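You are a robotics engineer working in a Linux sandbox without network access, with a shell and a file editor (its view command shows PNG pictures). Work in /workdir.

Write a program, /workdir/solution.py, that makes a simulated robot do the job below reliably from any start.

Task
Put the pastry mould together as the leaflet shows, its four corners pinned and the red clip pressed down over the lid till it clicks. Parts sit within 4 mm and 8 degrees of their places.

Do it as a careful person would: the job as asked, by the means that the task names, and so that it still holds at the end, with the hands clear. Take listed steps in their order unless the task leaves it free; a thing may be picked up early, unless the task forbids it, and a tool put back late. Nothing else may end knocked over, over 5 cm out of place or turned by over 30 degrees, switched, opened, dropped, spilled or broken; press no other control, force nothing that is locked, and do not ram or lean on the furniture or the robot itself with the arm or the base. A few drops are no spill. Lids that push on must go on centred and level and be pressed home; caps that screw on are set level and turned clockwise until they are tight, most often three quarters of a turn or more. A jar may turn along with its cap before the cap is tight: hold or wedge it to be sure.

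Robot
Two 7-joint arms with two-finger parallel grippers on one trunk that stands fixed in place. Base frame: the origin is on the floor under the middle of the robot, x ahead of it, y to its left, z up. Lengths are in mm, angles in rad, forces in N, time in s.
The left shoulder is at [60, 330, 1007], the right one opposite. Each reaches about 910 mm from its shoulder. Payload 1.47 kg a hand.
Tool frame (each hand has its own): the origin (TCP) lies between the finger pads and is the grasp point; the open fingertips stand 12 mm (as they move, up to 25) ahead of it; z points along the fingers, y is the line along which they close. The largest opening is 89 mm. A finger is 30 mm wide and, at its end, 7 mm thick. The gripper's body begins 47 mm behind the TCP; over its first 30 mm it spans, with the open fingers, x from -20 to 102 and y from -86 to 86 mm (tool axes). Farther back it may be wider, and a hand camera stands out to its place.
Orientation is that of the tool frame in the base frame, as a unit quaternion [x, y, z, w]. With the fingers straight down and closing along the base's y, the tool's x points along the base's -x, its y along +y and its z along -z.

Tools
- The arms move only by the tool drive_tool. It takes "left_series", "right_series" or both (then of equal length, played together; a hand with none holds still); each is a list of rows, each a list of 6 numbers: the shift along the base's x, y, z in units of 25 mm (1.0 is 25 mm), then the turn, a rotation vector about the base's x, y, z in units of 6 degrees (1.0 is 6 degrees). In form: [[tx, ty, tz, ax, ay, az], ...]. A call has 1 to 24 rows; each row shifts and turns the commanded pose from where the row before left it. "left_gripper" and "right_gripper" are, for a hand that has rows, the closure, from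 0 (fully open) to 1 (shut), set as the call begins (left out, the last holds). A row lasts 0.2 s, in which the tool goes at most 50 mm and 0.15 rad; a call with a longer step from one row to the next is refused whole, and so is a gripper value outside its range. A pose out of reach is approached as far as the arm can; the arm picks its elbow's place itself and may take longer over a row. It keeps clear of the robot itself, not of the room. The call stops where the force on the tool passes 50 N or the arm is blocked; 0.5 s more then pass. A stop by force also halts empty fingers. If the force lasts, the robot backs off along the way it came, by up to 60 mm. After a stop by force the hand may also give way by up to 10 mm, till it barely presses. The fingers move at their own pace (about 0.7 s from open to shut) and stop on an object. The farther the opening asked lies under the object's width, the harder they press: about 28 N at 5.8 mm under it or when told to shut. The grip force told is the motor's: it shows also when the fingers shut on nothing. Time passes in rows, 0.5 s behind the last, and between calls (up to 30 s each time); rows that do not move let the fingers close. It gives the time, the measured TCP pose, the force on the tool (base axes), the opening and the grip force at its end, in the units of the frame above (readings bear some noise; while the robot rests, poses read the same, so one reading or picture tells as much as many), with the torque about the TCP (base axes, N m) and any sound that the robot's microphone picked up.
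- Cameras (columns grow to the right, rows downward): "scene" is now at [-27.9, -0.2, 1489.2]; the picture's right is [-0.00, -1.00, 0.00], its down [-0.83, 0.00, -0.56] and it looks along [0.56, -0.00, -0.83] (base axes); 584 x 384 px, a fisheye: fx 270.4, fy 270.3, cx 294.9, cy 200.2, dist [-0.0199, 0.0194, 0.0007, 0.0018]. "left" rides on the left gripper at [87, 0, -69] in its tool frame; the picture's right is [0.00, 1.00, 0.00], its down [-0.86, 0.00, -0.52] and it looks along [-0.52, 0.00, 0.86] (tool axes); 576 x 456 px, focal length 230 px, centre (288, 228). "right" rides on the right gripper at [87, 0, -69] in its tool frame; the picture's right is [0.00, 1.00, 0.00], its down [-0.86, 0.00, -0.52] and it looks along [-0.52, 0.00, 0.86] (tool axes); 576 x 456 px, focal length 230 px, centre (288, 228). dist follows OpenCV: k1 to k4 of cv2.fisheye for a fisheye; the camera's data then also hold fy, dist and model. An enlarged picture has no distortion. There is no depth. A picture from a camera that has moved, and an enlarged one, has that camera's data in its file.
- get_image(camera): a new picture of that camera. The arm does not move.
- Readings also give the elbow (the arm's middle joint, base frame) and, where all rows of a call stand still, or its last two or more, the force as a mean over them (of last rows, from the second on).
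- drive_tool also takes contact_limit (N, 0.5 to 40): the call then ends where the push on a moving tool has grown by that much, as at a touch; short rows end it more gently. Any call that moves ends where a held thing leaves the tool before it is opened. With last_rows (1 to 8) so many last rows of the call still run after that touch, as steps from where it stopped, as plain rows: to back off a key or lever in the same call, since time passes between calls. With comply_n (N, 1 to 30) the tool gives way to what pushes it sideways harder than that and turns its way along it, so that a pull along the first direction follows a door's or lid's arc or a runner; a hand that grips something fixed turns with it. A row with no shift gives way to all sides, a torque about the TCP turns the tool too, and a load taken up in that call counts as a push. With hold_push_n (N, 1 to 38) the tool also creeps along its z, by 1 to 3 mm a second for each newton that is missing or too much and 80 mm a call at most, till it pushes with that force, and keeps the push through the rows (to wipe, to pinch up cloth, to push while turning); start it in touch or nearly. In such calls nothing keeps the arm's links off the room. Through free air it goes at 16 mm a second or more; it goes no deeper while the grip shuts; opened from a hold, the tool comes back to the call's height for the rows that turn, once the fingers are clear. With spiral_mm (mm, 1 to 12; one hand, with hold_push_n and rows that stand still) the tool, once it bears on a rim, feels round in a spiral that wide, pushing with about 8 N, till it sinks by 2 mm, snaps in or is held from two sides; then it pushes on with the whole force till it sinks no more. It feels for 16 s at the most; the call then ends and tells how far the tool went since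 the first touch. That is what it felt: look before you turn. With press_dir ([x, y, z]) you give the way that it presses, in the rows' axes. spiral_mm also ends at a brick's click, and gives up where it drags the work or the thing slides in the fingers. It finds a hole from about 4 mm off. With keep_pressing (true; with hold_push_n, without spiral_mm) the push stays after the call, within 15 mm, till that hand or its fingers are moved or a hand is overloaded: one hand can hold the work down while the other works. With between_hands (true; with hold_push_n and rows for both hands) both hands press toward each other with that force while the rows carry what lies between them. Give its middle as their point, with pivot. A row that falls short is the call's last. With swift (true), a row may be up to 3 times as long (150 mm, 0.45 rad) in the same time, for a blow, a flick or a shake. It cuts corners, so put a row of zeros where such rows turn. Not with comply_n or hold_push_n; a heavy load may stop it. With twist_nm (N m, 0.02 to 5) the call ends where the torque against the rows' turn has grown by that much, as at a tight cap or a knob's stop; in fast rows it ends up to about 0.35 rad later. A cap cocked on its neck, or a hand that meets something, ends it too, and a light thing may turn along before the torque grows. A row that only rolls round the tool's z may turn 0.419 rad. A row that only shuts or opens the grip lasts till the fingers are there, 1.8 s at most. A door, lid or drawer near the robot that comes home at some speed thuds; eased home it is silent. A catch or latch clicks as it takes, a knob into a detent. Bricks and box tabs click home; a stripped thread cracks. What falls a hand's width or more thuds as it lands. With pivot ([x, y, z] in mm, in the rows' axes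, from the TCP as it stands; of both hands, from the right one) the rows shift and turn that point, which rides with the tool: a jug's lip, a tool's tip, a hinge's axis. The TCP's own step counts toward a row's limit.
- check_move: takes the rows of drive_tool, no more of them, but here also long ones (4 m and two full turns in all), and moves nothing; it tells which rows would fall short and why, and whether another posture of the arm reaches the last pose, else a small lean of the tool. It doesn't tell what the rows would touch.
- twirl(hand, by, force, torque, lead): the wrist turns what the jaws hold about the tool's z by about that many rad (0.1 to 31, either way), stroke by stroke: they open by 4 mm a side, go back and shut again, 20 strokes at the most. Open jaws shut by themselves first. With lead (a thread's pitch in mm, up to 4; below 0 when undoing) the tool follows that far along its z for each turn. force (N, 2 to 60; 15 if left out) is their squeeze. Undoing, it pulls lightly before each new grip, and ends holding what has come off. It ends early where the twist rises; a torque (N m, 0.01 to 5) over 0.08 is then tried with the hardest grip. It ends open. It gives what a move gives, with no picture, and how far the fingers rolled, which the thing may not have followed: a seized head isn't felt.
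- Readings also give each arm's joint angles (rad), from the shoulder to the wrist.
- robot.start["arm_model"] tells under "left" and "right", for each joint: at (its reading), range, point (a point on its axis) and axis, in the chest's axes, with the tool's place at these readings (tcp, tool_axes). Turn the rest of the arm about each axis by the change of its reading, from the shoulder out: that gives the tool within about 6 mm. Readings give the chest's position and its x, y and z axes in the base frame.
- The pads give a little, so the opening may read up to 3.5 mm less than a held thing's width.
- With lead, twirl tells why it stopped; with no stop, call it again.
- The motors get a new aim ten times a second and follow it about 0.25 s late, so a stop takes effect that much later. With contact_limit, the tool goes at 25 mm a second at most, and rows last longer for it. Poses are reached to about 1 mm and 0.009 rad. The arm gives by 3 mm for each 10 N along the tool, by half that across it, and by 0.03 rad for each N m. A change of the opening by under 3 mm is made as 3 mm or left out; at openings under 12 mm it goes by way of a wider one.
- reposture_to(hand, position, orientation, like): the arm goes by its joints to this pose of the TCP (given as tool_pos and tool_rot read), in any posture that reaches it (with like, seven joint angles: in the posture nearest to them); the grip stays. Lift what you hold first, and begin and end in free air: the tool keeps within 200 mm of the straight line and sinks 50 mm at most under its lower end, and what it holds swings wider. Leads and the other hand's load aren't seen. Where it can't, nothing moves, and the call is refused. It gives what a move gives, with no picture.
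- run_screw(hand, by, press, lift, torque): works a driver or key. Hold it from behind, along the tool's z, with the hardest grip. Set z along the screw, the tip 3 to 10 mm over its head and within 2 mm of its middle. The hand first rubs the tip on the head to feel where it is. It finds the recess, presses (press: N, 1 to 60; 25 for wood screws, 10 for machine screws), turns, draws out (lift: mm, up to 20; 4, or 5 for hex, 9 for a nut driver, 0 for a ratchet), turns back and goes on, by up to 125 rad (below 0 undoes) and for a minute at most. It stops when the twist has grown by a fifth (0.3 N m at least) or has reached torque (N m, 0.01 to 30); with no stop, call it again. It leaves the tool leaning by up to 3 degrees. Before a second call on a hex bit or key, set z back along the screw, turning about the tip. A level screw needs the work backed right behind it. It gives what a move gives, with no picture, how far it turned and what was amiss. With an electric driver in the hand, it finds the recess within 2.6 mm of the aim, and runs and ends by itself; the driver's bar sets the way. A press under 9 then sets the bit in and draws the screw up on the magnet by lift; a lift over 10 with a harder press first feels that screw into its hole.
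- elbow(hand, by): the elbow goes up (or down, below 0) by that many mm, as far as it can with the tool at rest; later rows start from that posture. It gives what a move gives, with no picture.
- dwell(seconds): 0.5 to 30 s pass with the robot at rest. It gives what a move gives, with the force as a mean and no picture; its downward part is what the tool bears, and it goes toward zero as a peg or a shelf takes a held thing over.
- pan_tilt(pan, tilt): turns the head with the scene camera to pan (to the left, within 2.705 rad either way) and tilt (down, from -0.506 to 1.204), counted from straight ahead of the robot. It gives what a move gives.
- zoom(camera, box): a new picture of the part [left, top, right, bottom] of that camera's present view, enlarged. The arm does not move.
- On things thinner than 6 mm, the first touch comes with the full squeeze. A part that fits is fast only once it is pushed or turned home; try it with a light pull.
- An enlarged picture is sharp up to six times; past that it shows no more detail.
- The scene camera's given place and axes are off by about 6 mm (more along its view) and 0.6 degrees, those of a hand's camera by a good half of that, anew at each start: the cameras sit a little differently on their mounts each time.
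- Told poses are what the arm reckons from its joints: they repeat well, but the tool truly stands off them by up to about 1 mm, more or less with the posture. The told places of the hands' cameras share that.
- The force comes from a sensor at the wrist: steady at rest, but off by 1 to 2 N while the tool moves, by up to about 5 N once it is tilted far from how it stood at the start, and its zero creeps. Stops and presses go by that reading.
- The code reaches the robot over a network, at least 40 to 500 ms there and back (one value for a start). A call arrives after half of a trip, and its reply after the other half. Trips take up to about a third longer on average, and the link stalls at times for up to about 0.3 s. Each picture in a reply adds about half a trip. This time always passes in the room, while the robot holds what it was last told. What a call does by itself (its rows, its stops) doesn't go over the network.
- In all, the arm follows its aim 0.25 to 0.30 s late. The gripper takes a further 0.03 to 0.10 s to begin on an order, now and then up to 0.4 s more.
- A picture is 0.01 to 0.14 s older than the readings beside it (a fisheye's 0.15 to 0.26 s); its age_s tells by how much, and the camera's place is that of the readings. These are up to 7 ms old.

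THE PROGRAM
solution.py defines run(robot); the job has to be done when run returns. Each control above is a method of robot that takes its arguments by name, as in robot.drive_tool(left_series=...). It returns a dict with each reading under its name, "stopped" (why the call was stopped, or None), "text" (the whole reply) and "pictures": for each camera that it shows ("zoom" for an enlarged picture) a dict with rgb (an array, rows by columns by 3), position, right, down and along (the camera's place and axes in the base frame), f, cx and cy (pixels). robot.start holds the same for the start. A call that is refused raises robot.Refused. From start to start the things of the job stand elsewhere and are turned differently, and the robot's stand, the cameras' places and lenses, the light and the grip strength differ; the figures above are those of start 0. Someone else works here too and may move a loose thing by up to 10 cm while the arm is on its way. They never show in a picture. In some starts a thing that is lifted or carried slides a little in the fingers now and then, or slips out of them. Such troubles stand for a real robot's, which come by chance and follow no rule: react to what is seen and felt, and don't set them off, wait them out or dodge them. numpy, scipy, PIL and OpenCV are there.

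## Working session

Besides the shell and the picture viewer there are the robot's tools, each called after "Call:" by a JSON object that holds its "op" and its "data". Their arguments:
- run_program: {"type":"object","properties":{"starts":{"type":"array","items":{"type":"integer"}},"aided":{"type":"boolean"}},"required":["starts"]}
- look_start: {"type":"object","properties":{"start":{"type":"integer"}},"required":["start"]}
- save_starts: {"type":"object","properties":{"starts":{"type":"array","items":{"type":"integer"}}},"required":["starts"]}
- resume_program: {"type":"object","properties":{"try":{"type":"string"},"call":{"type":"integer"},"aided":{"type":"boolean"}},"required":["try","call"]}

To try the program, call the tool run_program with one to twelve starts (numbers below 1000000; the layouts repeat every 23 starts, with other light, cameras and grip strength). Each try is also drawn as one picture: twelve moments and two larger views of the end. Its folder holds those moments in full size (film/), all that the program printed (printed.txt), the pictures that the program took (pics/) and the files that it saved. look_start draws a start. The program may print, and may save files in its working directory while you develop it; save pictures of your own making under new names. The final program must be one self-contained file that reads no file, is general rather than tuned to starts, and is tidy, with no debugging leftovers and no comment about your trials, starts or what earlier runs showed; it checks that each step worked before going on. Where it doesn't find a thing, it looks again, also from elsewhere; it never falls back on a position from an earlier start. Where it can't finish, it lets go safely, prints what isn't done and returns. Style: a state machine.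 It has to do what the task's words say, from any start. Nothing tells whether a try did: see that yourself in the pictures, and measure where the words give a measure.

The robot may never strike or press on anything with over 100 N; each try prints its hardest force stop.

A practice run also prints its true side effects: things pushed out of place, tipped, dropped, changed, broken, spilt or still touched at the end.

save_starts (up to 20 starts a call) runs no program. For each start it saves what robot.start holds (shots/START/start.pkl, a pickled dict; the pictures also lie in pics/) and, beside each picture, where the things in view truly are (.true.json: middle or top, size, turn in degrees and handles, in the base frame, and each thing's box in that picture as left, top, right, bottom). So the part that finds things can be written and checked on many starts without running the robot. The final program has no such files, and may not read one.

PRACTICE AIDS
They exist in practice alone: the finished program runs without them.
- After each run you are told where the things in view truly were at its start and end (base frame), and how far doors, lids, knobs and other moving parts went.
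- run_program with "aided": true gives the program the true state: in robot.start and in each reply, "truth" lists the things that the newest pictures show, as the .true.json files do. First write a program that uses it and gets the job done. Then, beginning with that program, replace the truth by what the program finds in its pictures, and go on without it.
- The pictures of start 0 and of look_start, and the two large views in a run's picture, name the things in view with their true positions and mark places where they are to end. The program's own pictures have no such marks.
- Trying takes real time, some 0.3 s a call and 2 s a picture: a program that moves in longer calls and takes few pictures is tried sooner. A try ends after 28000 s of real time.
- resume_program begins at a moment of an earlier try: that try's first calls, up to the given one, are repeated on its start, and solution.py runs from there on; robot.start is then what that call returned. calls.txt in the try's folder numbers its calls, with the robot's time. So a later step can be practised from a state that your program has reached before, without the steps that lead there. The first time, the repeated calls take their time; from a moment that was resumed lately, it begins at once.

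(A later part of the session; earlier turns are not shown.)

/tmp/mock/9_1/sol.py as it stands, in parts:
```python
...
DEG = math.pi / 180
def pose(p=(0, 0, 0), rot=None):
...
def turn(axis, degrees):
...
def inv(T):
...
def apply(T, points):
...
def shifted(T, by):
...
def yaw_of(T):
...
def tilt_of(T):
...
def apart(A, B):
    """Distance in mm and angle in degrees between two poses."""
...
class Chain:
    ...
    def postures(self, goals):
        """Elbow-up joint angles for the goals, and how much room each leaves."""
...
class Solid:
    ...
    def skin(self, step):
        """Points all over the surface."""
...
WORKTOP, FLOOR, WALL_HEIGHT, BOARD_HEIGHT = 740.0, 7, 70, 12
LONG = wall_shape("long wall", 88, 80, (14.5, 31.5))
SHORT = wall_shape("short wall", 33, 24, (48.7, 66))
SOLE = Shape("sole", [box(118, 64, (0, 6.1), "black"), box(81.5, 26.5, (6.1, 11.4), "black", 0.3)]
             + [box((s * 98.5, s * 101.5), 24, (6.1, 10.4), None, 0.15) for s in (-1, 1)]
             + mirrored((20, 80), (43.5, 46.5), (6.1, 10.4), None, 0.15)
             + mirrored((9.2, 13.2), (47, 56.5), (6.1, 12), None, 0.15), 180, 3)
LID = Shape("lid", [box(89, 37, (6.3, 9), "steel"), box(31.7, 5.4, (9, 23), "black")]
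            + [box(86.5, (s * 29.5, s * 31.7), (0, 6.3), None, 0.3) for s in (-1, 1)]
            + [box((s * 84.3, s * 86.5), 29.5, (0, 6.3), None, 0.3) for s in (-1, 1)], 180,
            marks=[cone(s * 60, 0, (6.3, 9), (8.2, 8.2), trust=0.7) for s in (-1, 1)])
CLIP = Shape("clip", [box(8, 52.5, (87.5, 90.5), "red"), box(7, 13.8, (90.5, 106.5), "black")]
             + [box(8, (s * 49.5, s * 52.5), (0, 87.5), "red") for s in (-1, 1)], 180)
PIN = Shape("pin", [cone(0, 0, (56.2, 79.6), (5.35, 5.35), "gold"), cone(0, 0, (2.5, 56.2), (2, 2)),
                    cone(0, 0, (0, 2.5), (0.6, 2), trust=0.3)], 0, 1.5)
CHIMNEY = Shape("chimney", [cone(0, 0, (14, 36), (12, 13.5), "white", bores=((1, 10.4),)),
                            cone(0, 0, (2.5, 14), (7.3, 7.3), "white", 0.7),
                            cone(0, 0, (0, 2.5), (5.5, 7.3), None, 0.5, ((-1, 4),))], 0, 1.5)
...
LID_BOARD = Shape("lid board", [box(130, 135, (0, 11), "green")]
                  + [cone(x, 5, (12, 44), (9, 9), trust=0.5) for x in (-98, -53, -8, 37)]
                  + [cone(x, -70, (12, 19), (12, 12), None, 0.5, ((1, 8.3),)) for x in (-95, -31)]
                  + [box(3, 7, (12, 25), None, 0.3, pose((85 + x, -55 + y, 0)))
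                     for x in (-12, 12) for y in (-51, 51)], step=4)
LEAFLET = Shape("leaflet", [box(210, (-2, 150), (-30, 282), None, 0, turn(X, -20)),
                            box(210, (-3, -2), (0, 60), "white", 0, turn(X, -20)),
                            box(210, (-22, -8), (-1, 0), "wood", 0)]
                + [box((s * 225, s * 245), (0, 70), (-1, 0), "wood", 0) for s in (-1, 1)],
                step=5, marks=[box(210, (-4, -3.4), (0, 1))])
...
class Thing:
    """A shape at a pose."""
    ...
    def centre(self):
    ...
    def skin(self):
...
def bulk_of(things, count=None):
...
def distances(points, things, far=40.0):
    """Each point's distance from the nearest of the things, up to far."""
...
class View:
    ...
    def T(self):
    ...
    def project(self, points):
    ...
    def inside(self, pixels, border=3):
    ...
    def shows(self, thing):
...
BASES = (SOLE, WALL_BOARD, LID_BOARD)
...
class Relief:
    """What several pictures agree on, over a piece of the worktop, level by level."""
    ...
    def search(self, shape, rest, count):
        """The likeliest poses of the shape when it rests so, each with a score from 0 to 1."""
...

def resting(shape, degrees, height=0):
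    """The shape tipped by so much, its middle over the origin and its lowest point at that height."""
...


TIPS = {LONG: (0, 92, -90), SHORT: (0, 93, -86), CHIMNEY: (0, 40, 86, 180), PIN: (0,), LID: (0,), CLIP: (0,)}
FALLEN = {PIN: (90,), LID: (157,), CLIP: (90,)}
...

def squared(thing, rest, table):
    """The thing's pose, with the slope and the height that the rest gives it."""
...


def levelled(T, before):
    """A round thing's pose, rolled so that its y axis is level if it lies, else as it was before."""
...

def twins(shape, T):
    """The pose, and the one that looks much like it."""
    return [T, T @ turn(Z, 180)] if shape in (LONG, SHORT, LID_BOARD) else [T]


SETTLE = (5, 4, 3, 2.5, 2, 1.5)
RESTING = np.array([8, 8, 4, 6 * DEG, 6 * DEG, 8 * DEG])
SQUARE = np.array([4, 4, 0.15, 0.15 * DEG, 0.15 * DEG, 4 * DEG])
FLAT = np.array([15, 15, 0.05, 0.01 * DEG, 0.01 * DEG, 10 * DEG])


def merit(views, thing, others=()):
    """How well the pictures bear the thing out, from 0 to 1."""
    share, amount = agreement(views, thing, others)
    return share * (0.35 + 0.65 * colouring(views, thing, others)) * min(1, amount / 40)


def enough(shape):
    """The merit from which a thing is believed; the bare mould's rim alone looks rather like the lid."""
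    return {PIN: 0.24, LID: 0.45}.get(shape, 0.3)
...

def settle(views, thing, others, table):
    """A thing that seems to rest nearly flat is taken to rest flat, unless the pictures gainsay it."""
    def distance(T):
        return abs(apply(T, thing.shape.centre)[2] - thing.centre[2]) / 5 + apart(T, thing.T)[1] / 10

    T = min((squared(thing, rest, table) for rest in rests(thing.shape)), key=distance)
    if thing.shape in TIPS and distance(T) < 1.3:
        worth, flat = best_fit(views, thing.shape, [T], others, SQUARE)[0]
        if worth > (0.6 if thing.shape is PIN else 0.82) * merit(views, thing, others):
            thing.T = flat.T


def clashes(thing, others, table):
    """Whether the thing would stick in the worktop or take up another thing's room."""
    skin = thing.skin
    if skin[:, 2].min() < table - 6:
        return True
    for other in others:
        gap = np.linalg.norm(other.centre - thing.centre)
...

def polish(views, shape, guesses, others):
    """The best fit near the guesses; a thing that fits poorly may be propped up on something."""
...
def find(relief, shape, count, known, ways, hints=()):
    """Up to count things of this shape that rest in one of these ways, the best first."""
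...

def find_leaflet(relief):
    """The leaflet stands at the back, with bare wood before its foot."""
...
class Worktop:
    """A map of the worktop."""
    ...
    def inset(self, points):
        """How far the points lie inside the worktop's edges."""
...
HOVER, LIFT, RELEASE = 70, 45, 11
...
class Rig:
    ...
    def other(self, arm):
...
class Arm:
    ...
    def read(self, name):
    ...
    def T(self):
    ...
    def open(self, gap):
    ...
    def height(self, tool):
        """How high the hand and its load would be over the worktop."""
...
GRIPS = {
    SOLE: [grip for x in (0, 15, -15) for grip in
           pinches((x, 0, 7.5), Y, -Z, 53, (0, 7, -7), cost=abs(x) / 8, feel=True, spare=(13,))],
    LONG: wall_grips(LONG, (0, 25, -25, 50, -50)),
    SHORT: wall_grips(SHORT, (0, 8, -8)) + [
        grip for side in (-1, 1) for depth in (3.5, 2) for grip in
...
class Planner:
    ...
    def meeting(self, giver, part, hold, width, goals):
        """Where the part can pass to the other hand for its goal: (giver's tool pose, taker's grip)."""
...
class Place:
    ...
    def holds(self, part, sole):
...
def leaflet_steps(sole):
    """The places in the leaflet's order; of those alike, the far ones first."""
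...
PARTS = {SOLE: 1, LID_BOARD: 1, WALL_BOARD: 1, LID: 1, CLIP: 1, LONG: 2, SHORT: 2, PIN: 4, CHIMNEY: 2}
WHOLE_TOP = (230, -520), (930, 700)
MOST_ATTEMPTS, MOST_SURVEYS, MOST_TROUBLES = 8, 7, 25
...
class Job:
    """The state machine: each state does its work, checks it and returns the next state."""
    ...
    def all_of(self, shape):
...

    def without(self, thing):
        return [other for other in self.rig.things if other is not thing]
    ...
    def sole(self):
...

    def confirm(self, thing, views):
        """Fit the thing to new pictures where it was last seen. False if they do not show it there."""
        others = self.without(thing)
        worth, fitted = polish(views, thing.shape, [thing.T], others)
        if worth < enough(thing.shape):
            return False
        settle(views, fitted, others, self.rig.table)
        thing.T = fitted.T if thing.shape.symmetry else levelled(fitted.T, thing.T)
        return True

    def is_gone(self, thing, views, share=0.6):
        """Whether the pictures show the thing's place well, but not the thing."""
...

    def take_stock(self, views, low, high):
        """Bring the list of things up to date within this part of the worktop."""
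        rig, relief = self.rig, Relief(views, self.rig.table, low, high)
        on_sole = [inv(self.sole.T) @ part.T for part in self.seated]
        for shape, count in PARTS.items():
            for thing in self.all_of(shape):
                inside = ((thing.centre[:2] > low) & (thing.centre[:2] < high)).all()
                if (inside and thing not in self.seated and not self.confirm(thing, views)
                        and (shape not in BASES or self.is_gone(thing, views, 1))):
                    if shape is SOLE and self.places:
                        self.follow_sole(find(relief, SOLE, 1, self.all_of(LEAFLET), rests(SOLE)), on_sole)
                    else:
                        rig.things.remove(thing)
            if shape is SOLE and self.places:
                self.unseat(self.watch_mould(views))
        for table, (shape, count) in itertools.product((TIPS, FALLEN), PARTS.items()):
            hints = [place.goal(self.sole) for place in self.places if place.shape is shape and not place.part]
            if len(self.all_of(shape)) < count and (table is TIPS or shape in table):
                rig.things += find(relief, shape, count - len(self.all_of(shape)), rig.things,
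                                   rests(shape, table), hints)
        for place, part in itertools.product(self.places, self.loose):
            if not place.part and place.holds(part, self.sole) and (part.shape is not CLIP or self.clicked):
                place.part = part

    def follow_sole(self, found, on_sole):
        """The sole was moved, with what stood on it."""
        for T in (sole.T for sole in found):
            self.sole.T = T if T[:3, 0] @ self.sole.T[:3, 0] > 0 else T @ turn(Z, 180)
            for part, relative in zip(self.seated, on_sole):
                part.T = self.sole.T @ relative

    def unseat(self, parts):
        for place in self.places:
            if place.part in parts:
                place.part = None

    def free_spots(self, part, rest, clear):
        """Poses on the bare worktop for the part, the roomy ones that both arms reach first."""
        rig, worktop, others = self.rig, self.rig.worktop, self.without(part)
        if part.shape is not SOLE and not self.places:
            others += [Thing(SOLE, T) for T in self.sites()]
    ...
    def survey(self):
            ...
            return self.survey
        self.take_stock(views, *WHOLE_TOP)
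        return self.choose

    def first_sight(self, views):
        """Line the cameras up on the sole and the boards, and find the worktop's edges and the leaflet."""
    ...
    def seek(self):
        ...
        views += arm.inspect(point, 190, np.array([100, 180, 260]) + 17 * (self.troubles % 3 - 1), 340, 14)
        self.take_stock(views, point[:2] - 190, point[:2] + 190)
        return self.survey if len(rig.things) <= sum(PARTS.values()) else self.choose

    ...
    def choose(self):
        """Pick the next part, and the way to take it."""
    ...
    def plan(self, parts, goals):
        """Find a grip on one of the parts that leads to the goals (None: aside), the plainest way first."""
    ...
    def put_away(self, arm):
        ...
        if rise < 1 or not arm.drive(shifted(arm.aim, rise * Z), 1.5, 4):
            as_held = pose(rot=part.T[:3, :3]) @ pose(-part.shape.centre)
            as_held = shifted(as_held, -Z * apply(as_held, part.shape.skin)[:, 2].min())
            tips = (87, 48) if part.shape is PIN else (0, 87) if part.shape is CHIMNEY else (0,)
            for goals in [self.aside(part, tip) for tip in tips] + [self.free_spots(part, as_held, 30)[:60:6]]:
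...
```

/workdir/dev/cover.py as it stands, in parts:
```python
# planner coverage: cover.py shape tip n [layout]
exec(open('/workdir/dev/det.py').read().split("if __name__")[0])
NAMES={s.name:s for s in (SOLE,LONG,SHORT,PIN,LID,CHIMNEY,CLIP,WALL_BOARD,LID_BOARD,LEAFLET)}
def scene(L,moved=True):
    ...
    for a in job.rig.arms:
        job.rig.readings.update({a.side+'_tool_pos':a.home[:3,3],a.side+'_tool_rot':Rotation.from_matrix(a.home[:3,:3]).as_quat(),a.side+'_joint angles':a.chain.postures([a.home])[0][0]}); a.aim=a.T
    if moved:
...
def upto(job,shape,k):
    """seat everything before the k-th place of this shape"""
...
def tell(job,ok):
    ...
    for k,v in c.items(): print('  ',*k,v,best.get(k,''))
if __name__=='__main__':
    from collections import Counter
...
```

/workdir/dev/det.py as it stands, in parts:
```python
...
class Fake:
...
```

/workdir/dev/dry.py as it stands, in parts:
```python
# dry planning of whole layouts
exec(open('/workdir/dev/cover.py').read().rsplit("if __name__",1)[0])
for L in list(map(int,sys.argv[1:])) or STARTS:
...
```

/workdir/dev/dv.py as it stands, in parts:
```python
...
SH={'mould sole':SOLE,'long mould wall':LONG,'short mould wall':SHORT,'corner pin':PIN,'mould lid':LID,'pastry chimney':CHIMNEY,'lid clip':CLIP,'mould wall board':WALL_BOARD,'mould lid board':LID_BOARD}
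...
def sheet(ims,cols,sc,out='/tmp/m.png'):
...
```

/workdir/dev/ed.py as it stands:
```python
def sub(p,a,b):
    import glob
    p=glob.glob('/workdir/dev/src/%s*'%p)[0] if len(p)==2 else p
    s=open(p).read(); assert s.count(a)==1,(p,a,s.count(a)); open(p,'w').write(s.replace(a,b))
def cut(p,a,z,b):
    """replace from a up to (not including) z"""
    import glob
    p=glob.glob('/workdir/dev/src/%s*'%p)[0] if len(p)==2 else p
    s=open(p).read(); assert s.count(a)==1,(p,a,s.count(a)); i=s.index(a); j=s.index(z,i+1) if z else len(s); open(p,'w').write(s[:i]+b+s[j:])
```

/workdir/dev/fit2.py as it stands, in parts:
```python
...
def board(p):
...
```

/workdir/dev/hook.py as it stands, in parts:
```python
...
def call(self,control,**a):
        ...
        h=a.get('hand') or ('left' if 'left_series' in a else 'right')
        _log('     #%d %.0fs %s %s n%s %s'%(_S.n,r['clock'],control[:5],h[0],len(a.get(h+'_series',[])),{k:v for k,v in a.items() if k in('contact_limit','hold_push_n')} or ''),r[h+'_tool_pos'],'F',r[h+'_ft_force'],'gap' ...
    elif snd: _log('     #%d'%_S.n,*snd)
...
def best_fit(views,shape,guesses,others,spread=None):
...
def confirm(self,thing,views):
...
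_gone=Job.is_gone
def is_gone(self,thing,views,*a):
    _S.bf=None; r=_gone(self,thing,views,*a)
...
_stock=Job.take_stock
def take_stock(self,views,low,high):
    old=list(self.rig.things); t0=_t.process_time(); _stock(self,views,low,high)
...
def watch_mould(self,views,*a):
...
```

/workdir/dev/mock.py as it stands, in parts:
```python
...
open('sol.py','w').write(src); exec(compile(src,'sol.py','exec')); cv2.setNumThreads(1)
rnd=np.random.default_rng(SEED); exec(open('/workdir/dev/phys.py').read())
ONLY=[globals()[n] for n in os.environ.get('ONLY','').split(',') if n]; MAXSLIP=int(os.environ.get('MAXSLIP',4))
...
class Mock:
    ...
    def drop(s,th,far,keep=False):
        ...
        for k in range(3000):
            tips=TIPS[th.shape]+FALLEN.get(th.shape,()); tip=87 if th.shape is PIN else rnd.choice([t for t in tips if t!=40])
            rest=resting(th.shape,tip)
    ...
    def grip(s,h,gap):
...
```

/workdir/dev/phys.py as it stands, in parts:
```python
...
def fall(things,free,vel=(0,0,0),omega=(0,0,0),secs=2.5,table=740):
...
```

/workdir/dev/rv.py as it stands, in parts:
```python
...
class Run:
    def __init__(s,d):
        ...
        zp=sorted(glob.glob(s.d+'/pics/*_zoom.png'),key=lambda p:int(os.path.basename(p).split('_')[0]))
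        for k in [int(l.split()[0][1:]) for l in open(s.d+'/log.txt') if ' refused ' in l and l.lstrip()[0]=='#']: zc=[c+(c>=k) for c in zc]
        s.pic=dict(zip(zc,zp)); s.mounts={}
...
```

```bash
cd /workdir; cat > dev/cover2.py <<'EOF'
# planner coverage after physical drops: cover2.py N SHAPE... ; fails pickled to /tmp/cv/
exec(open('/workdir/dev/cover.py').read().split("if __name__")[0]); exec(open('/workdir/dev/phys.py').read())
import copy
os.makedirs('/tmp/cv',exist_ok=True)
def desc(th): return '%s(%d,%d,%d t%d)'%(th.shape.name.split()[0],*th.centre,tilt_of(th.T))
def tumble(job,th,vel=(0,0,0),omega=(0,0,0),skip=None):
    seated=job.seated; pinned=any(t.shape in(PIN,CLIP) for t in seated); ths=[t for t in job.rig.things if t is not skip]
    def movable(t):
        if t is th or t.shape not in TIPS or np.linalg.norm(t.centre-(th or skip).centre)>300: return False
        if t in seated: return t.shape in(LONG,SHORT) and not pinned
        return distances(t.skin,[b for b in ths if b.shape in BASES]).min()>-1.5 and (t.shape not in(PIN,CLIP) or tilt_of(t.T)>10)
    free=([th] if th else [])+[t for t in ths if movable(t)]; before=[t.T.copy() for t in free]
    if not free: return
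    fall(ths,free,vel,omega)
    for t,B in zip(free,before):
        if t is not th and apart(B,t.T)[0]<5 and apart(B,t.T)[1]<4: t.T=B
    job.unseat([p.part for p in job.places if p.part and not p.holds(p.part,job.sole)])
def setarm(arm,T,gap):
    arm.rig.readings.update({arm.side+'_tool_pos':T[:3,3],arm.side+'_tool_rot':Rotation.from_matrix(T[:3,:3]).as_quat(),arm.side+'_joint angles':arm.chain.postures([T])[0][0],arm.side+'_finger_gap':gap}); arm.aim=T
def case(shape,k):
    rnd=np.random.default_rng(k); job=scene(STARTS[k%len(STARTS)])
    n=len([p for p in job.places if p.shape is shape]); place,th=upto(job,shape,rnd.integers(n))
    if not job.plan([t for t in job.loose if t.shape is shape],[place.goal(job.sole)]): return None
    th,p=job.part,job.pick; arm=p.arm; T=shifted(th.T@p.symmetry@p.grip.T,LIFT*Z); setarm(arm,T,p.grip.width)
    arm.held,arm.hold,arm.width=th,inv(p.symmetry@p.grip.T),p.grip.width; th.T=T@arm.hold
    o=job.planner.place(arm,th,arm.hold,arm.width,job.goals)
    goal=o[1]@pose(place.stations[0])@inv(arm.hold) if o else job.planner.meeting(arm,th,arm.hold,arm.width,job.goals)[0]
    route=arm.route(goal)
    if not route: return None
    way=[T]+[x for w,_ in route for x in w]; i=rnd.integers(len(way)-1); th.T=way[i]@arm.hold
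    arm.held=None; setarm(arm,arm.home,88.8)
    tumble(job,th,(way[i+1]-way[i])[:3,3]*(5 if len(way)>5 else 1)+rnd.normal(0,20,3),rnd.normal(0,1.5,3))
    return job,place,th
def solve(job,place,log):
    for step in range(14):
        if all(p.part for p in job.places[:job.places.index(place)+1]): return True
        try: r=job.choose()
        except Trouble as e: log.append('!'+desc(job.part)); return False
        if r==getattr(job,'nudge',None):
            log.append('nudge '+desc(job.part)); job.part.T=shifted(job.part.T,job.push[1]+Z); tumble(job,job.part); continue
        if r!=job.approach: log.append('!'+r.__name__); return False
        th=job.part; log.append(desc(th)+tell(job,True)); p=job.pick
        o=job.planner.place(p.arm,th,inv(p.grip.T),p.grip.width,job.goals); T=o[1] if o else job.goals[0]
        tumble(job,None,skip=th); th.T=T
        if job.is_aside: tumble(job,th)
        else: job.place.part=th
    log.append('!long'); return False
if __name__=='__main__':
    N=sys.argv[1]; R=range(*map(int,N.split(':')))
    for name in sys.argv[2:]:
        shape=globals()[name]; t0=time.time(); ok=n=steps=0; tilts=[]
        for k in R:
            c=case(shape,k)
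            if not c: print(name,k,'no start plan'); continue
            job,place,th=c; log=[]; n+=1; tilts.append(int(tilt_of(th.T)))
            if job.worktop.inset(th.centre[None])[0]<=0: print(name,k,'off the table'); continue
            if solve(job,place,log): ok+=1; steps+=len(log)
            else: print(name,k,*log[-4:],flush=True)
        print('==',name,'%d/%d'%(ok,n),'steps %.1f'%(steps/max(ok,1)),'%.1fs'%((time.time()-t0)/n),'tilts',sorted(tilts)[::max(1,n//20)],flush=True)
EOF
export OMP_NUM_THREADS=1; (timeout 570 python3 dev/cover2.py 60 LONG PIN CLIP > /tmp/c1.out 2>&1 & timeout 570 python3 dev/cover2.py 60 SHORT LID CHIMNEY > /tmp/c2.out 2>&1; wait); cat /tmp/c1.out /tmp/c2.out | cut -c1-200
```

```text
Traceback (most recent call last):
  File "/workdir/dev/cover2.py", line 2, in <module>
    exec(open('/workdir/dev/cover.py').read().split("if __name__")[0]); exec(open('/workdir/dev/phys.py').read())
    ~~~~^^^^^^^^^^^^^^^^^^^^^^^^^^^^^^^^^^^^^^^^^^^^^^^^^^^^^^^^^^^^^^
  File "<string>", line 2
    exec(open('/workdir/dev/det.py').read().split("
                                                  ^
SyntaxError: unterminated string literal (detected at line 2)
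Traceback (most recent call last):
  File "/workdir/dev/cover2.py", line 2, in <module>
    exec(open('/workdir/dev/cover.py').read().split("if __name__")[0]); exec(open('/workdir/dev/phys.py').read())
    ~~~~^^^^^^^^^^^^^^^^^^^^^^^^^^^^^^^^^^^^^^^^^^^^^^^^^^^^^^^^^^^^^^
  File "<string>", line 2
    exec(open('/workdir/dev/det.py').read().split("
                                                  ^
SyntaxError: unterminated string literal (detected at line 2)
```

```bash
cd /workdir; sed -i "2s/.*/exec(open('\/workdir\/dev\/cover.py').read().split('\\\\nif __name__')[0]); exec(open('\/workdir\/dev\/phys.py').read())/" dev/cover2.py; sed -n 2p dev/cover2.py; export OMP_NUM_THREADS=1; (timeout 570 python3 dev/cover2.py 60 LONG PIN CLIP > /tmp/c1.out 2>&1 & timeout 570 python3 dev/cover2.py 60 SHORT LID CHIMNEY > /tmp/c2.out 2>&1; wait); cat /tmp/c1.out /tmp/c2.out | cut -c1-200
```

```text
exec(open('/workdir/dev/cover.py').read().split('\nif __name__')[0]); exec(open('/workdir/dev/phys.py').read())
LONG 15 long(501,49,778 t2)goal w3 !long(-1768,-75,746 t94)
== LONG 59/60 steps 1.1 2.1s tilts [0, 0, 0, 0, 67, 89, 90, 92, 93, 94, 94, 94, 94, 98, 100, 101, 104, 105, 105, 106]
PIN 10 !pin(360,-20,756 t89)
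PIN 29 clip(557,-229,805 t0)aside w27 !pin(605,-149,756 t89)
PIN 55 off the table
== PIN 57/60 steps 1.1 1.6s tilts [23, 89, 89, 89, 89, 89, 89, 89, 89, 89, 89, 89, 89, 89, 89, 89, 89, 89, 89, 95]
CLIP 0 !clip(607,2,794 t169)
CLIP 3 !clip(473,-105,801 t142)
CLIP 15 !clip(579,39,794 t164)
CLIP 17 !clip(565,-281,803 t89)
CLIP 18 !clip(561,101,793 t179)
CLIP 20 chimney(650,-157,758 t0)aside w26 !clip(568,-100,793 t180)
CLIP 50 !clip(579,-32,801 t142)
CLIP 53 chimney(576,-234,770 t0)aside w26 !clip(523,-135,801 t142)
== CLIP 52/60 steps 1.0 1.2s tilts [0, 0, 8, 11, 33, 73, 84, 85, 89, 89, 90, 90, 90, 90, 90, 93, 96, 105, 142, 169]
SHORT 51 short(353,-166,753 t91)aside+pass w66 !long(1546,-70,746 t94)
== SHORT 59/60 steps 1.1 2.3s tilts [37, 81, 82, 83, 83, 83, 83, 83, 83, 83, 83, 83, 90, 93, 94, 94, 94, 94, 95, 104]
LID 10 chimney(540,-49,769 t0)aside w26 !lid(468,-47,751 t180)
LID 11 !lid(743,-36,779 t35)
LID 15 !lid(376,35,820 t88)
LID 32 !lid(498,56,752 t156)
LID 40 clip(608,-332,805 t0)aside w27 !lid(712,-211,777 t32)
LID 46 chimney(720,-155,758 t0)aside w26 clip(604,-380,805 t0)aside w27 chimney(650,-157,758 t0)aside w26 !lid(713,-289,777 t32)
== LID 54/60 steps 1.0 1.0s tilts [0, 0, 0, 0, 0, 0, 0, 0, 0, 0, 3, 5, 6, 9, 13, 18, 25, 32, 39, 88]
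CHIMNEY 10 off the table
== CHIMNEY 59/60 steps 1.0 2.6s tilts [0, 19, 89, 89, 89, 89, 89, 89, 89, 89, 89, 89, 89, 89, 89, 89, 89, 89, 90, 179]
```

```bash
cd /workdir; cat > dev/bench.py <<'EOF'
# take_stock benchmark on real pictures: bench.py all|hard|easy [part/parts] or run:n ...
exec(open('/workdir/dev/det.py').read().split("if __name__")[0]); exec(open('/workdir/dev/rv.py').read())
def desc(th): return '%s(%d,%d,%d t%d)'%(th.shape.name.split()[0],*th.centre,tilt_of(th.T))
def cases():
    return [(os.path.basename(os.path.dirname(p)),n) for p in sorted(glob.glob('/workdir/runs/*/truth.pkl')) for n,e in pickle.load(open(p,'rb')).items() if e[0] and n>40]
def setup(run,n):
    r=Run(run); truth,low,high,old=pickle.load(open(r.d+'/truth.pkl','rb'))[n]; views,after=r.at(n,'stock')
    for m in r.mounts.values(): m.error=np.mean([v.fitted for v in views if v.mount is m],0)
    job=Job(Fake(0)); job.rig.things=[Thing(NAMES[a],T) for a,T in old if apply(T,NAMES[a].skin)[:,2].min()<800 or a in('lid','chimney')]
    job.rig.worktop=Worktop.__new__(Worktop); job.rig.worktop.low,job.rig.worktop.inside=pickle.load(open('/workdir/data/scene0.pkl','rb'))[1:]
    log=open(r.d+'/log.txt').read(); k=log.find('== calibrate #')
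    if k>0 and int(log[k+14:].split()[0])<n and job.all_of(SOLE):
        job.places=leaflet_steps(job.sole); job.clicked=True
        for p,t in itertools.product(job.places,job.loose):
            if not p.part and p.holds(t,job.sole): p.part=t
    tr=[]
    for t in truth[::-1]:
        if not any(u['name']==t['name'] and np.linalg.norm(np.subtract(u['centre'],t['centre']))<9 for u in tr): tr.append(t)
    return job,views,tr,np.array(low),np.array(high)
def judge(job,views,truth,low,high):
    out=[]; inside=lambda c:((np.array(c[:2])>low+10)&(np.array(c[:2])<high-10)).all()
    def same(th,t):
        dy=(yaw_of(th.T)-t['yaw']+180)%360-180
        if th.shape.symmetry<360 : dy=(dy+90)%180-90 if th.shape.symmetry and abs(t['tilt']-90)>30 else 0
        return SH[t['name']] is th.shape and np.linalg.norm(th.centre-t['centre'])<5 and abs(tilt_of(th.T)-t['tilt'])<(2.5 if th.shape is SOLE else 7) and abs(dy)<12
    for t in truth:
        if inside(t['centre']) and not any(same(th,t) for th in job.rig.things): out.append('MISS %s(%d,%d,%d t%d)'%(SH[t['name']].name.split()[0],*t['centre'],t['tilt']))
    for th in job.rig.things:
        if th.shape in GRIPS and inside(th.centre) and not any(same(th,t) for t in truth) and (sum(SH[t['name']] is th.shape for t in truth)>=PARTS[th.shape] or any(SH[t['name']] is th.shape and np.linalg.norm(th.centre-t['centre'])<15 for t in truth)):
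            out.append('ghost%s %s %.2f'%('*'*(th in job.seated),desc(th),merit(views,th,job.rig.things)))
    return out
if __name__=='__main__':
    a=sys.argv[1]
    if a in('all','hard','easy'):
        hard=[tuple(l.split()[:2]) for l in open('/workdir/data/hard.txt')] if a!='all' else []
        cs=[c for c in cases() if a=='all' or ((c[0],str(c[1])) in hard)==(a=='hard')]
        i,k=map(int,(sys.argv[2:]+['0/1'])[0].split('/')); cs=cs[i::k]
    else: cs=[(x.split(':')[0],int(x.split(':')[1])) for x in sys.argv[1:]]
    bad=0; T0=time.time()
    for run,n in cs:
        job,views,truth,low,high=setup(run,n); t0=time.time(); job.take_stock(views,low,high); out=judge(job,views,truth,low,high)
        if out or a!='all' and a!='easy': print(run,n,'S' if len(views)>9 else '','%.0fs'%(time.time()-t0),*out,flush=True)
        bad+=bool(out)
    print('# bad',bad,'of',len(cs),'%.0fs'%(time.time()-T0))
EOF
export OMP_NUM_THREADS=1; (timeout 575 python3 dev/bench.py all 0/2 > /tmp/b0.out 2>&1 & timeout 575 python3 dev/bench.py all 1/2 > /tmp/b1.out 2>&1; wait); sort /tmp/b0.out /tmp/b1.out | cut -c1-220
```

```text
# bad 14 of 74 371s
# bad 17 of 75 353s
022_start2001 250  4s MISS pin(574,-162,758 t90) ghost pin(665,-243,779 t0) 0.23
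022_start2001 428  6s MISS pin(448,42,748 t93) ghost pin(451,41,746 t75) 0.33
022_start2001 501  5s MISS pin(555,-63,746 t90) ghost pin(424,-58,779 t0) 0.26
022_start2001 531  6s MISS pin(555,-63,746 t90) ghost pin(421,135,779 t0) 0.47
022_start2001 540  5s MISS pin(555,-63,746 t90) ghost pin(421,135,779 t0) 0.43
022_start2001 568  6s MISS pin(451,42,748 t93) ghost pin(446,40,744 t122) 0.30
022_start2004 227  5s MISS pin(575,-121,758 t90) ghost pin(615,-142,779 t0) 0.23
022_start2004 360  5s MISS pin(489,-59,746 t90) ghost pin(449,-50,779 t13) 0.25
022_start2004 543  5s MISS pin(468,-55,746 t90) ghost pin(462,-57,745 t89) 0.29
022_start2004 553  5s MISS pin(468,-55,746 t90) ghost pin(461,-58,739 t100) 0.28
022_start2004 562  5s MISS pin(468,-55,746 t90) ghost pin(470,-55,738 t101) 0.42
022_start2004 571  5s MISS pin(468,-55,746 t90) ghost pin(469,-56,737 t89) 0.43
022_start3000 227  4s MISS lid(712,-52,763 t180) ghost lid(713,-51,760 t167) 0.55
022_start3004 235  6s MISS lid(547,-260,802 t28) MISS pin(616,-279,792 t5) MISS pin(616,-236,792 t5)
022_start3004 264 S 11s MISS lid(547,-260,802 t28) MISS pin(616,-279,792 t5) MISS pin(616,-236,792 t5)
022_start3004 289 S 10s MISS lid(547,-260,802 t28) MISS pin(616,-279,792 t5) MISS pin(616,-236,792 t5)
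022_start3004 315 S 11s MISS lid(547,-260,802 t28) MISS pin(616,-279,792 t5) MISS pin(616,-236,792 t5)
022_start3004 340 S 11s MISS lid(547,-260,802 t28) MISS pin(616,-279,792 t5) MISS pin(616,-236,792 t5)
022_start3004 369 S 10s MISS lid(547,-260,802 t28) MISS pin(616,-279,792 t5) MISS pin(616,-236,792 t5)
022_start3004 395 S 12s MISS lid(547,-260,802 t28) MISS pin(616,-279,792 t5) MISS pin(616,-236,792 t5)
022_start3004 420 S 11s MISS lid(547,-260,802 t28) MISS pin(616,-279,792 t5) MISS pin(616,-236,792 t5)
022_start3004 445 S 11s MISS lid(547,-260,802 t28) MISS pin(616,-279,792 t5) MISS pin(616,-236,792 t5)
023_start1002 58  1s MISS sole(413,65,750 t4) ghost sole(413,65,745 t0) 0.59
023_start1007 86  2s MISS sole(458,102,752 t3) ghost sole(457,101,746 t0) 0.49
023_start3000 212  6s MISS lid(685,-29,763 t180) ghost lid(683,-28,764 t156) 0.49
023_start3000 310  11s MISS long(391,40,783 t9) ghost long(383,39,781 t4) 0.52
023_start3000 866  8s MISS clip(362,73,798 t31) MISS chimney(358,115,828 t20) ghost chimney(358,117,823 t8) 0.42
023_start3000 893 S 8s MISS clip(362,73,798 t31) MISS chimney(358,115,828 t20) ghost chimney(358,118,823 t8) 0.42
023_start3004 289  3s MISS lid(294,-259,751 t180) ghost lid(296,-260,752 t156) 0.46
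023_start3004 611  7s MISS clip(295,-176,748 t90)
023_start3004 898  7s ghost chimney(358,138,757 t26) 0.32
```

```bash
cd /workdir; sort /tmp/b0.out /tmp/b1.out | grep -v "^#" | grep -vE "3004 (289 S|315|340|369|395|420|445)" > data/hard.txt; cat > dev/bv.py <<'EOF'
# bv.py run:n:x,y,z:half ... -> crops with the result of take_stock
exec(open('/workdir/dev/bench.py').read().split("\nif __name__")[0])
ims=[]
for a in sys.argv[1:]:
    run,n,p,half=a.split(':'); job,views,truth,low,high=setup(run,int(n)); job.take_stock(views,low,high); p=np.array(eval(p),float); print(*judge(job,views,truth,low,high))
    vs=[v for v in views if v.inside(v.project(p)[0])][-5:]
    ims+=[crop(v,[t for t in job.rig.things if t.shape in GRIPS and v.shows(t)],p,float(half),250) for v in vs]+[np.zeros((250,250,3),'u1')]*(5-len(vs))
sheet(ims,5,1)
EOF
python3 dev/bv.py 022_start2004:543:468,-55,746:60 022_start2001:428:448,42,748:60 023_start3000:310:391,40,783:110 023_start3004:611:295,-176,748:90
```

```text
MISS pin(468,-55,746 t90) ghost pin(462,-57,745 t89) 0.29
MISS pin(448,42,748 t93) ghost pin(451,41,746 t75) 0.33
MISS long(391,40,783 t9) ghost long(383,39,781 t4) 0.52
MISS clip(295,-176,748 t90)
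```

View /tmp/m.png

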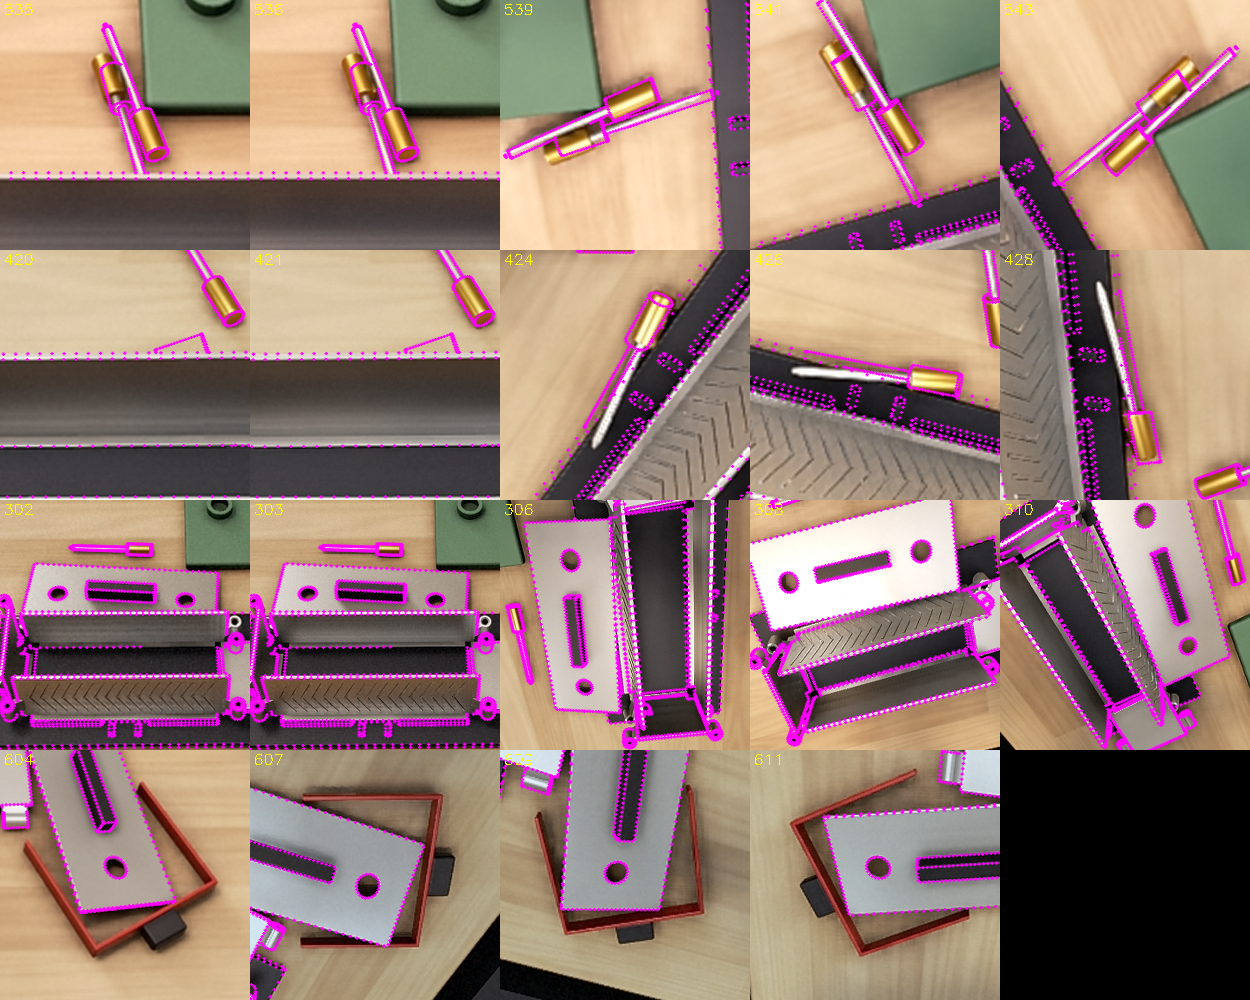

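```bash
cd /workdir; cat > /tmp/e.py <<'EOF'
exec(open('/workdir/dev/ed.py').read())
cut('40','def resting(shape, degrees','def squared(','''def laid(shape, T, height=0):
    """The shape turned as T is, its middle over the origin and its lowest point at that height."""
    T = pose(rot=T[:3, :3]) @ pose(-shape.centre)
    return shifted(T, Z * (height - apply(T, shape.skin)[:, 2].min()))


def resting(shape, degrees, height=0):
    return laid(shape, turn(Y if shape is CLIP else X, degrees), height)


TIPS = {LONG: (0, 92, -90), SHORT: (0, 93, -86), CHIMNEY: (0, 40, 86, 180), PIN: (0,), LID: (0,), CLIP: (0,)}
FALLEN = {PIN: (90,), LID: (157, 180), CLIP: (90,)}


def rests(shape, *tables):
    """The ways in which the shape may rest on the worktop or on a board."""
    if shape not in TIPS:
        return [np.eye(4)]
    return [resting(shape, tip, height) for table in tables or (TIPS, FALLEN)
            for tip in table.get(shape, ()) for height in (0, BOARD_HEIGHT)]


def leanings(shape):
    """The ways in which the shape may lean on something, or lie on top of the mould."""
    ways = []
    for tip in range(0, 181, 18):
        span = (shape.symmetry or 1) * math.sin(tip * DEG)
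        for roll in np.linspace(0, shape.symmetry, math.ceil(span / 20 + 0.01), False):
            T = turn(X, tip) @ turn(Z, roll)
            ways.append(laid(shape, T, FLOOR))
            if apply(ways[-1], shape.centre)[2] < 35:
                ways += [laid(shape, T, height) for height in (40, 62, 80)]
    return ways


''')
cut('40','def twins(shape, T):','SETTLE =','''def twins(shape, T):
    """The pose, and the one that looks much like it."""
    if shape is LID and tilt_of(T) > 10:
        return [T, T @ pose((0, 0, 15.3)) @ turn(X, 180)]
    return [T, T @ turn(Z, 180)] if shape in (LONG, SHORT, LID_BOARD) else [T]


def shaken(thing):
    """Poses round the thing's own, from which a fit may get out of a rut."""
    shape, poses = thing.shape, []
    for T, k, way in itertools.product(twins(shape, thing.T), range(3), (-1, 1)):
        axis, arm = np.eye(3)[k], np.delete(shape.half, k).max()
        poses.append(T @ pose(way * 7 * axis))
        if shape.symmetry or k < 2:
            poses.append(T @ pose(shape.centre) @ turn(axis, way * min(20, 550 / arm)) @ pose(-shape.centre))
    return poses


''')
cut('40','def settle(views','def clashes(','''def settle(views, thing, others, table):
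    """A thing that seems to rest nearly flat is taken to rest flat, unless something gainsays it."""
    def distance(T):
        return abs(apply(T, thing.shape.centre)[2] - thing.centre[2]) / 5 + apart(T, thing.T)[1] / 10

    T = min((squared(thing, rest, table) for rest in rests(thing.shape)), key=distance)
    if thing.shape not in BASES[1:] and distance(T) < 1.3 + (thing.shape is SOLE):
        worth, flat = best_fit(views, thing.shape, [T], others, SQUARE)[0]
        bases = bulk_of([other for other in others if other.shape in BASES], 1)
        if (worth > (0.6 if thing.shape is PIN else 0.82) * merit(views, thing, others)
                and bases.distance(flat.skin).min() > -2.5):
            thing.T = flat.T
    if not thing.shape.symmetry:
        thing.T = levelled(thing.T, np.eye(4))


''')
sub('40','''    skin = thing.skin
    if skin[:, 2].min() < table - 6:
        return True
''','''    skin = thing.skin
    if skin[:, 2].min() < table + (7 if thing.shape is PIN and tilt_of(thing.T) < 20 else -6):
        return True
''')
cut('40','def polish(views','def find_leaflet','''def polish(views, shape, T, others):
    """The best fit near this pose; unless it is upright and plain, it is shaken till it gets no better."""
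    spread = FLAT if shape in BASES[1:] else RESTING
    worth, thing = best_fit(views, shape, twins(shape, T), others, spread)[0]
    for _ in range(4):
        if shape in BASES[1:] or worth < 0.15 or worth > PLAIN and tilt_of(thing.T) < 2.5:
            break
        rival, moved = best_fit(views, shape, shaken(thing), others, spread)[0]
        if rival < worth + 0.025:
            break
        worth, thing = rival, moved
    return worth, thing


def find(relief, shape, count, known, ways, hints=(), least=0.0):
    """Up to count things of this shape that rest in one of these ways, the best first."""
    views, table, many = relief.views, relief.table, len(ways) > 8
    guesses = sorted((guess for rest in ways for guess in relief.search(shape, rest, 1 if many else count + 3)),
                     key=lambda guess: -guess[0])
    guesses = [T for _, T in guesses if not clashes(Thing(shape, T), known, table)]
    guesses = [twin for T in [*hints, *guesses[:5 * count + 3 + 20 * many]] for twin in twins(shape, T)]
    fitted, found = best_fit(views, shape, guesses, known), []
    while len(found) < count:
        tried, rivals = [], []
        for worth, thing in fitted:
            if (worth > 0.15 and len(tried) < 3 + 2 * many and not clashes(thing, known + found, table)
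                    and all(max(apart(thing.T, T)) > 8 for T in tried)):
                tried.append(thing.T)
                worth, thing = polish(views, shape, thing.T, known + found)
                if worth > max(least, enough(shape)) and not clashes(thing, known + found, table):
                    rivals.append((worth, thing))
                    if worth > PLAIN:
                        break
        if not rivals:
            break
        thing = max(rivals, key=lambda rival: rival[0])[1]
        settle(views, thing, known + found, table)
        found.append(thing)
    return found


''')
sub('40','''def merit(views, thing''','''PLAIN = 0.47


def merit(views, thing''')
sub('40',"10 * DEG])\n\n\nPLAIN","10 * DEG])\nPLAIN")
cut('70','    def confirm(self, thing, views):','    def is_gone','''    def confirm(self, thing, views):
        """Fit the thing to new pictures where it was last seen. Gives its merit, or 0 if it is not there."""
        others = self.without(thing)
        worth, fitted = polish(views, thing.shape, thing.T, others)
        if worth < enough(thing.shape):
            return 0
        settle(views, fitted, others, self.rig.table)
        thing.T = fitted.T if thing.shape.symmetry else levelled(fitted.T, thing.T)
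        return worth

''')
cut('70','    def take_stock(self','    def follow_sole','''    def take_stock(self, views, low, high):
        """Bring the list of things up to date within this part of the worktop."""
        rig, relief = self.rig, Relief(views, self.rig.table, low, high)
        on_sole = [inv(self.sole.T) @ part.T for part in self.seated]
        doubtful = []
        for shape in PARTS:
            for thing in self.all_of(shape):
                if thing in self.seated or not ((thing.centre[:2] > low) & (thing.centre[:2] < high)).all():
                    continue
                worth = self.confirm(thing, views)
                if shape in TIPS and worth < PLAIN:
                    rig.things.remove(thing)
                    doubtful.append(thing)
                elif not worth and self.is_gone(thing, views, 1):
                    if shape is SOLE and self.places:
                        self.follow_sole(find(relief, SOLE, 1, self.all_of(LEAFLET), rests(SOLE)), on_sole)
                    else:
                        rig.things.remove(thing)
            if shape is SOLE and self.places:
                self.unseat(self.watch_mould(views))
        for table, shape in itertools.product((TIPS, FALLEN), PARTS):
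            if self.missing(shape) and (table is TIPS or shape in table):
                hints = [thing.T for thing in doubtful if thing.shape is shape] + self.hints(shape)
                ways = rests(shape) if table is FALLEN or len(self.places) else rests(shape, table)
                if table is TIPS or not self.places:
                    rig.things += find(relief, shape, self.missing(shape), rig.things, ways, hints)
        self.reseat()

    def rummage(self, views, point):
        """Search round the point for missing parts that lean on something or lie on top of it."""
        shapes = [shape for shape in TIPS if self.missing(shape)]
        relief = shapes and Relief(views, self.rig.table, point[:2] - NEAR, point[:2] + NEAR)
        for shape in shapes:
            self.rig.things += find(relief, shape, self.missing(shape), self.rig.things, leanings(shape),
                                    least=enough(shape) + 0.08)
        self.reseat()

    def hints(self, shape):
        """Poses in and just over the shape's empty places."""
        return [shifted(place.goal(self.sole), height * Z) for place in self.places for height in (0, 9, 18)
                if place.shape is shape and not place.part]

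    def reseat(self):
        for place, part in itertools.product(self.places, self.loose):
            if not place.part and place.holds(part, self.sole) and (part.shape is not CLIP or self.clicked):
                place.part = part

''')
sub('70','''        for table, shape in itertools.product((TIPS, FALLEN), PARTS):
            if self.missing(shape) and (table is TIPS or shape in table):
                hints = [thing.T for thing in doubtful if thing.shape is shape] + self.hints(shape)
                ways = rests(shape) if table is FALLEN or len(self.places) else rests(shape, table)
                if table is TIPS or not self.places:
                    rig.things += find(relief, shape, self.missing(shape), rig.things, ways, hints)
''','''        for least, shape in itertools.product((PLAIN, 0), PARTS):
            if self.missing(shape):
                hints = [thing.T for thing in doubtful if thing.shape is shape] + self.hints(shape)
                rig.things += find(relief, shape, self.missing(shape), rig.things, rests(shape), hints, least)
''')
sub('70','''    def without(self, thing):''','''    def missing(self, shape):
        return PARTS[shape] - len(self.all_of(shape))

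    def without(self, thing):''')
sub('70',"WHOLE_TOP = (230, -520), (930, 700)","WHOLE_TOP, NEAR = ((230, -520), (930, 700)), 190")
cut('40','TIPS = {LONG','def leanings','''TIPS = {LONG: (0, 92, -90), SHORT: (0, 93, -86), CHIMNEY: (0, 40, 86, 180), PIN: (0, 90), LID: (0, 157, 180),
        CLIP: (0, 90)}


def rests(shape):
    """The ways in which the shape may rest on the worktop or on a board."""
    if shape not in TIPS:
        return [np.eye(4)]
    return [resting(shape, tip, height) for tip in TIPS[shape] for height in (0, BOARD_HEIGHT)]


''')
sub('70','''        self.take_stock(views, point[:2] - 190, point[:2] + 190)
        return self.survey if len(rig.things) <= sum(PARTS.values()) else self.choose''','''        self.take_stock(views, point[:2] - NEAR, point[:2] + NEAR)
        self.rummage(views, point)
        return self.survey if any(map(self.missing, PARTS)) else self.choose''')
sub('70','''        self.take_stock(views, *WHOLE_TOP)
''','''        self.take_stock(views, *WHOLE_TOP)
        for base in [thing for thing in rig.things if thing.shape in BASES]:
            self.rummage(views, base.centre)
''')
sub('70','''            as_held = pose(rot=part.T[:3, :3]) @ pose(-part.shape.centre)
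            as_held = shifted(as_held, -Z * apply(as_held, part.shape.skin)[:, 2].min())
''','''            as_held = laid(part.shape, part.T)
''')
B='/workdir/dev/bench.py'
sub(B,"job.take_stock(views,low,high); out=","job.take_stock(views,low,high); len(views)<9 and job.rummage(views,np.r_[(low+high)/2,760]); out=")
sub('/workdir/dev/bv.py',"job.take_stock(views,low,high);","job.take_stock(views,low,high); len(views)<9 and job.rummage(views,np.r_[(low+high)/2,760]);")
sub('/workdir/dev/mock.py',"TIPS[th.shape]+FALLEN.get(th.shape,())","TIPS[th.shape]")
EOF
python3 /tmp/e.py; export OMP_NUM_THREADS=1; (timeout 575 python3 dev/bench.py hard 0/2 > /tmp/b0.out 2>&1 & timeout 575 python3 dev/bench.py hard 1/2 > /tmp/b1.out 2>&1; wait); sort /tmp/b0.out /tmp/b1.out | cut -c1-220
```

```text
# bad 4 of 12 153s
# bad 4 of 12 169s
022_start2001 250  5s
022_start2001 428  10s
022_start2001 501  6s
022_start2001 531  7s MISS pin(555,-63,746 t90) ghost pin(424,-58,791 t0) 0.61
022_start2001 540  7s MISS pin(555,-63,746 t90) ghost pin(421,135,791 t0) 0.59
022_start2001 568  21s MISS pin(451,42,748 t93)
022_start2004 227  6s
022_start2004 360  7s
022_start2004 543  10s
022_start2004 553  10s
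022_start2004 562  10s
022_start2004 571  9s
022_start3000 227  14s
022_start3004 235  22s MISS pin(616,-279,792 t5) MISS pin(616,-236,792 t5)
022_start3004 264 S 44s MISS lid(547,-260,802 t28) MISS pin(616,-279,792 t5) MISS pin(616,-236,792 t5)
023_start1002 58  3s
023_start1007 86  3s
023_start3000 212  15s
023_start3000 310  28s MISS long(391,40,783 t9) ghost long(389,40,782 t14) 0.53
023_start3000 866  23s
023_start3000 893 S 18s
023_start3004 289  7s
023_start3004 611  15s MISS clip(295,-176,748 t90)
023_start3004 898  18s ghost chimney(363,131,758 t111) 0.35
```

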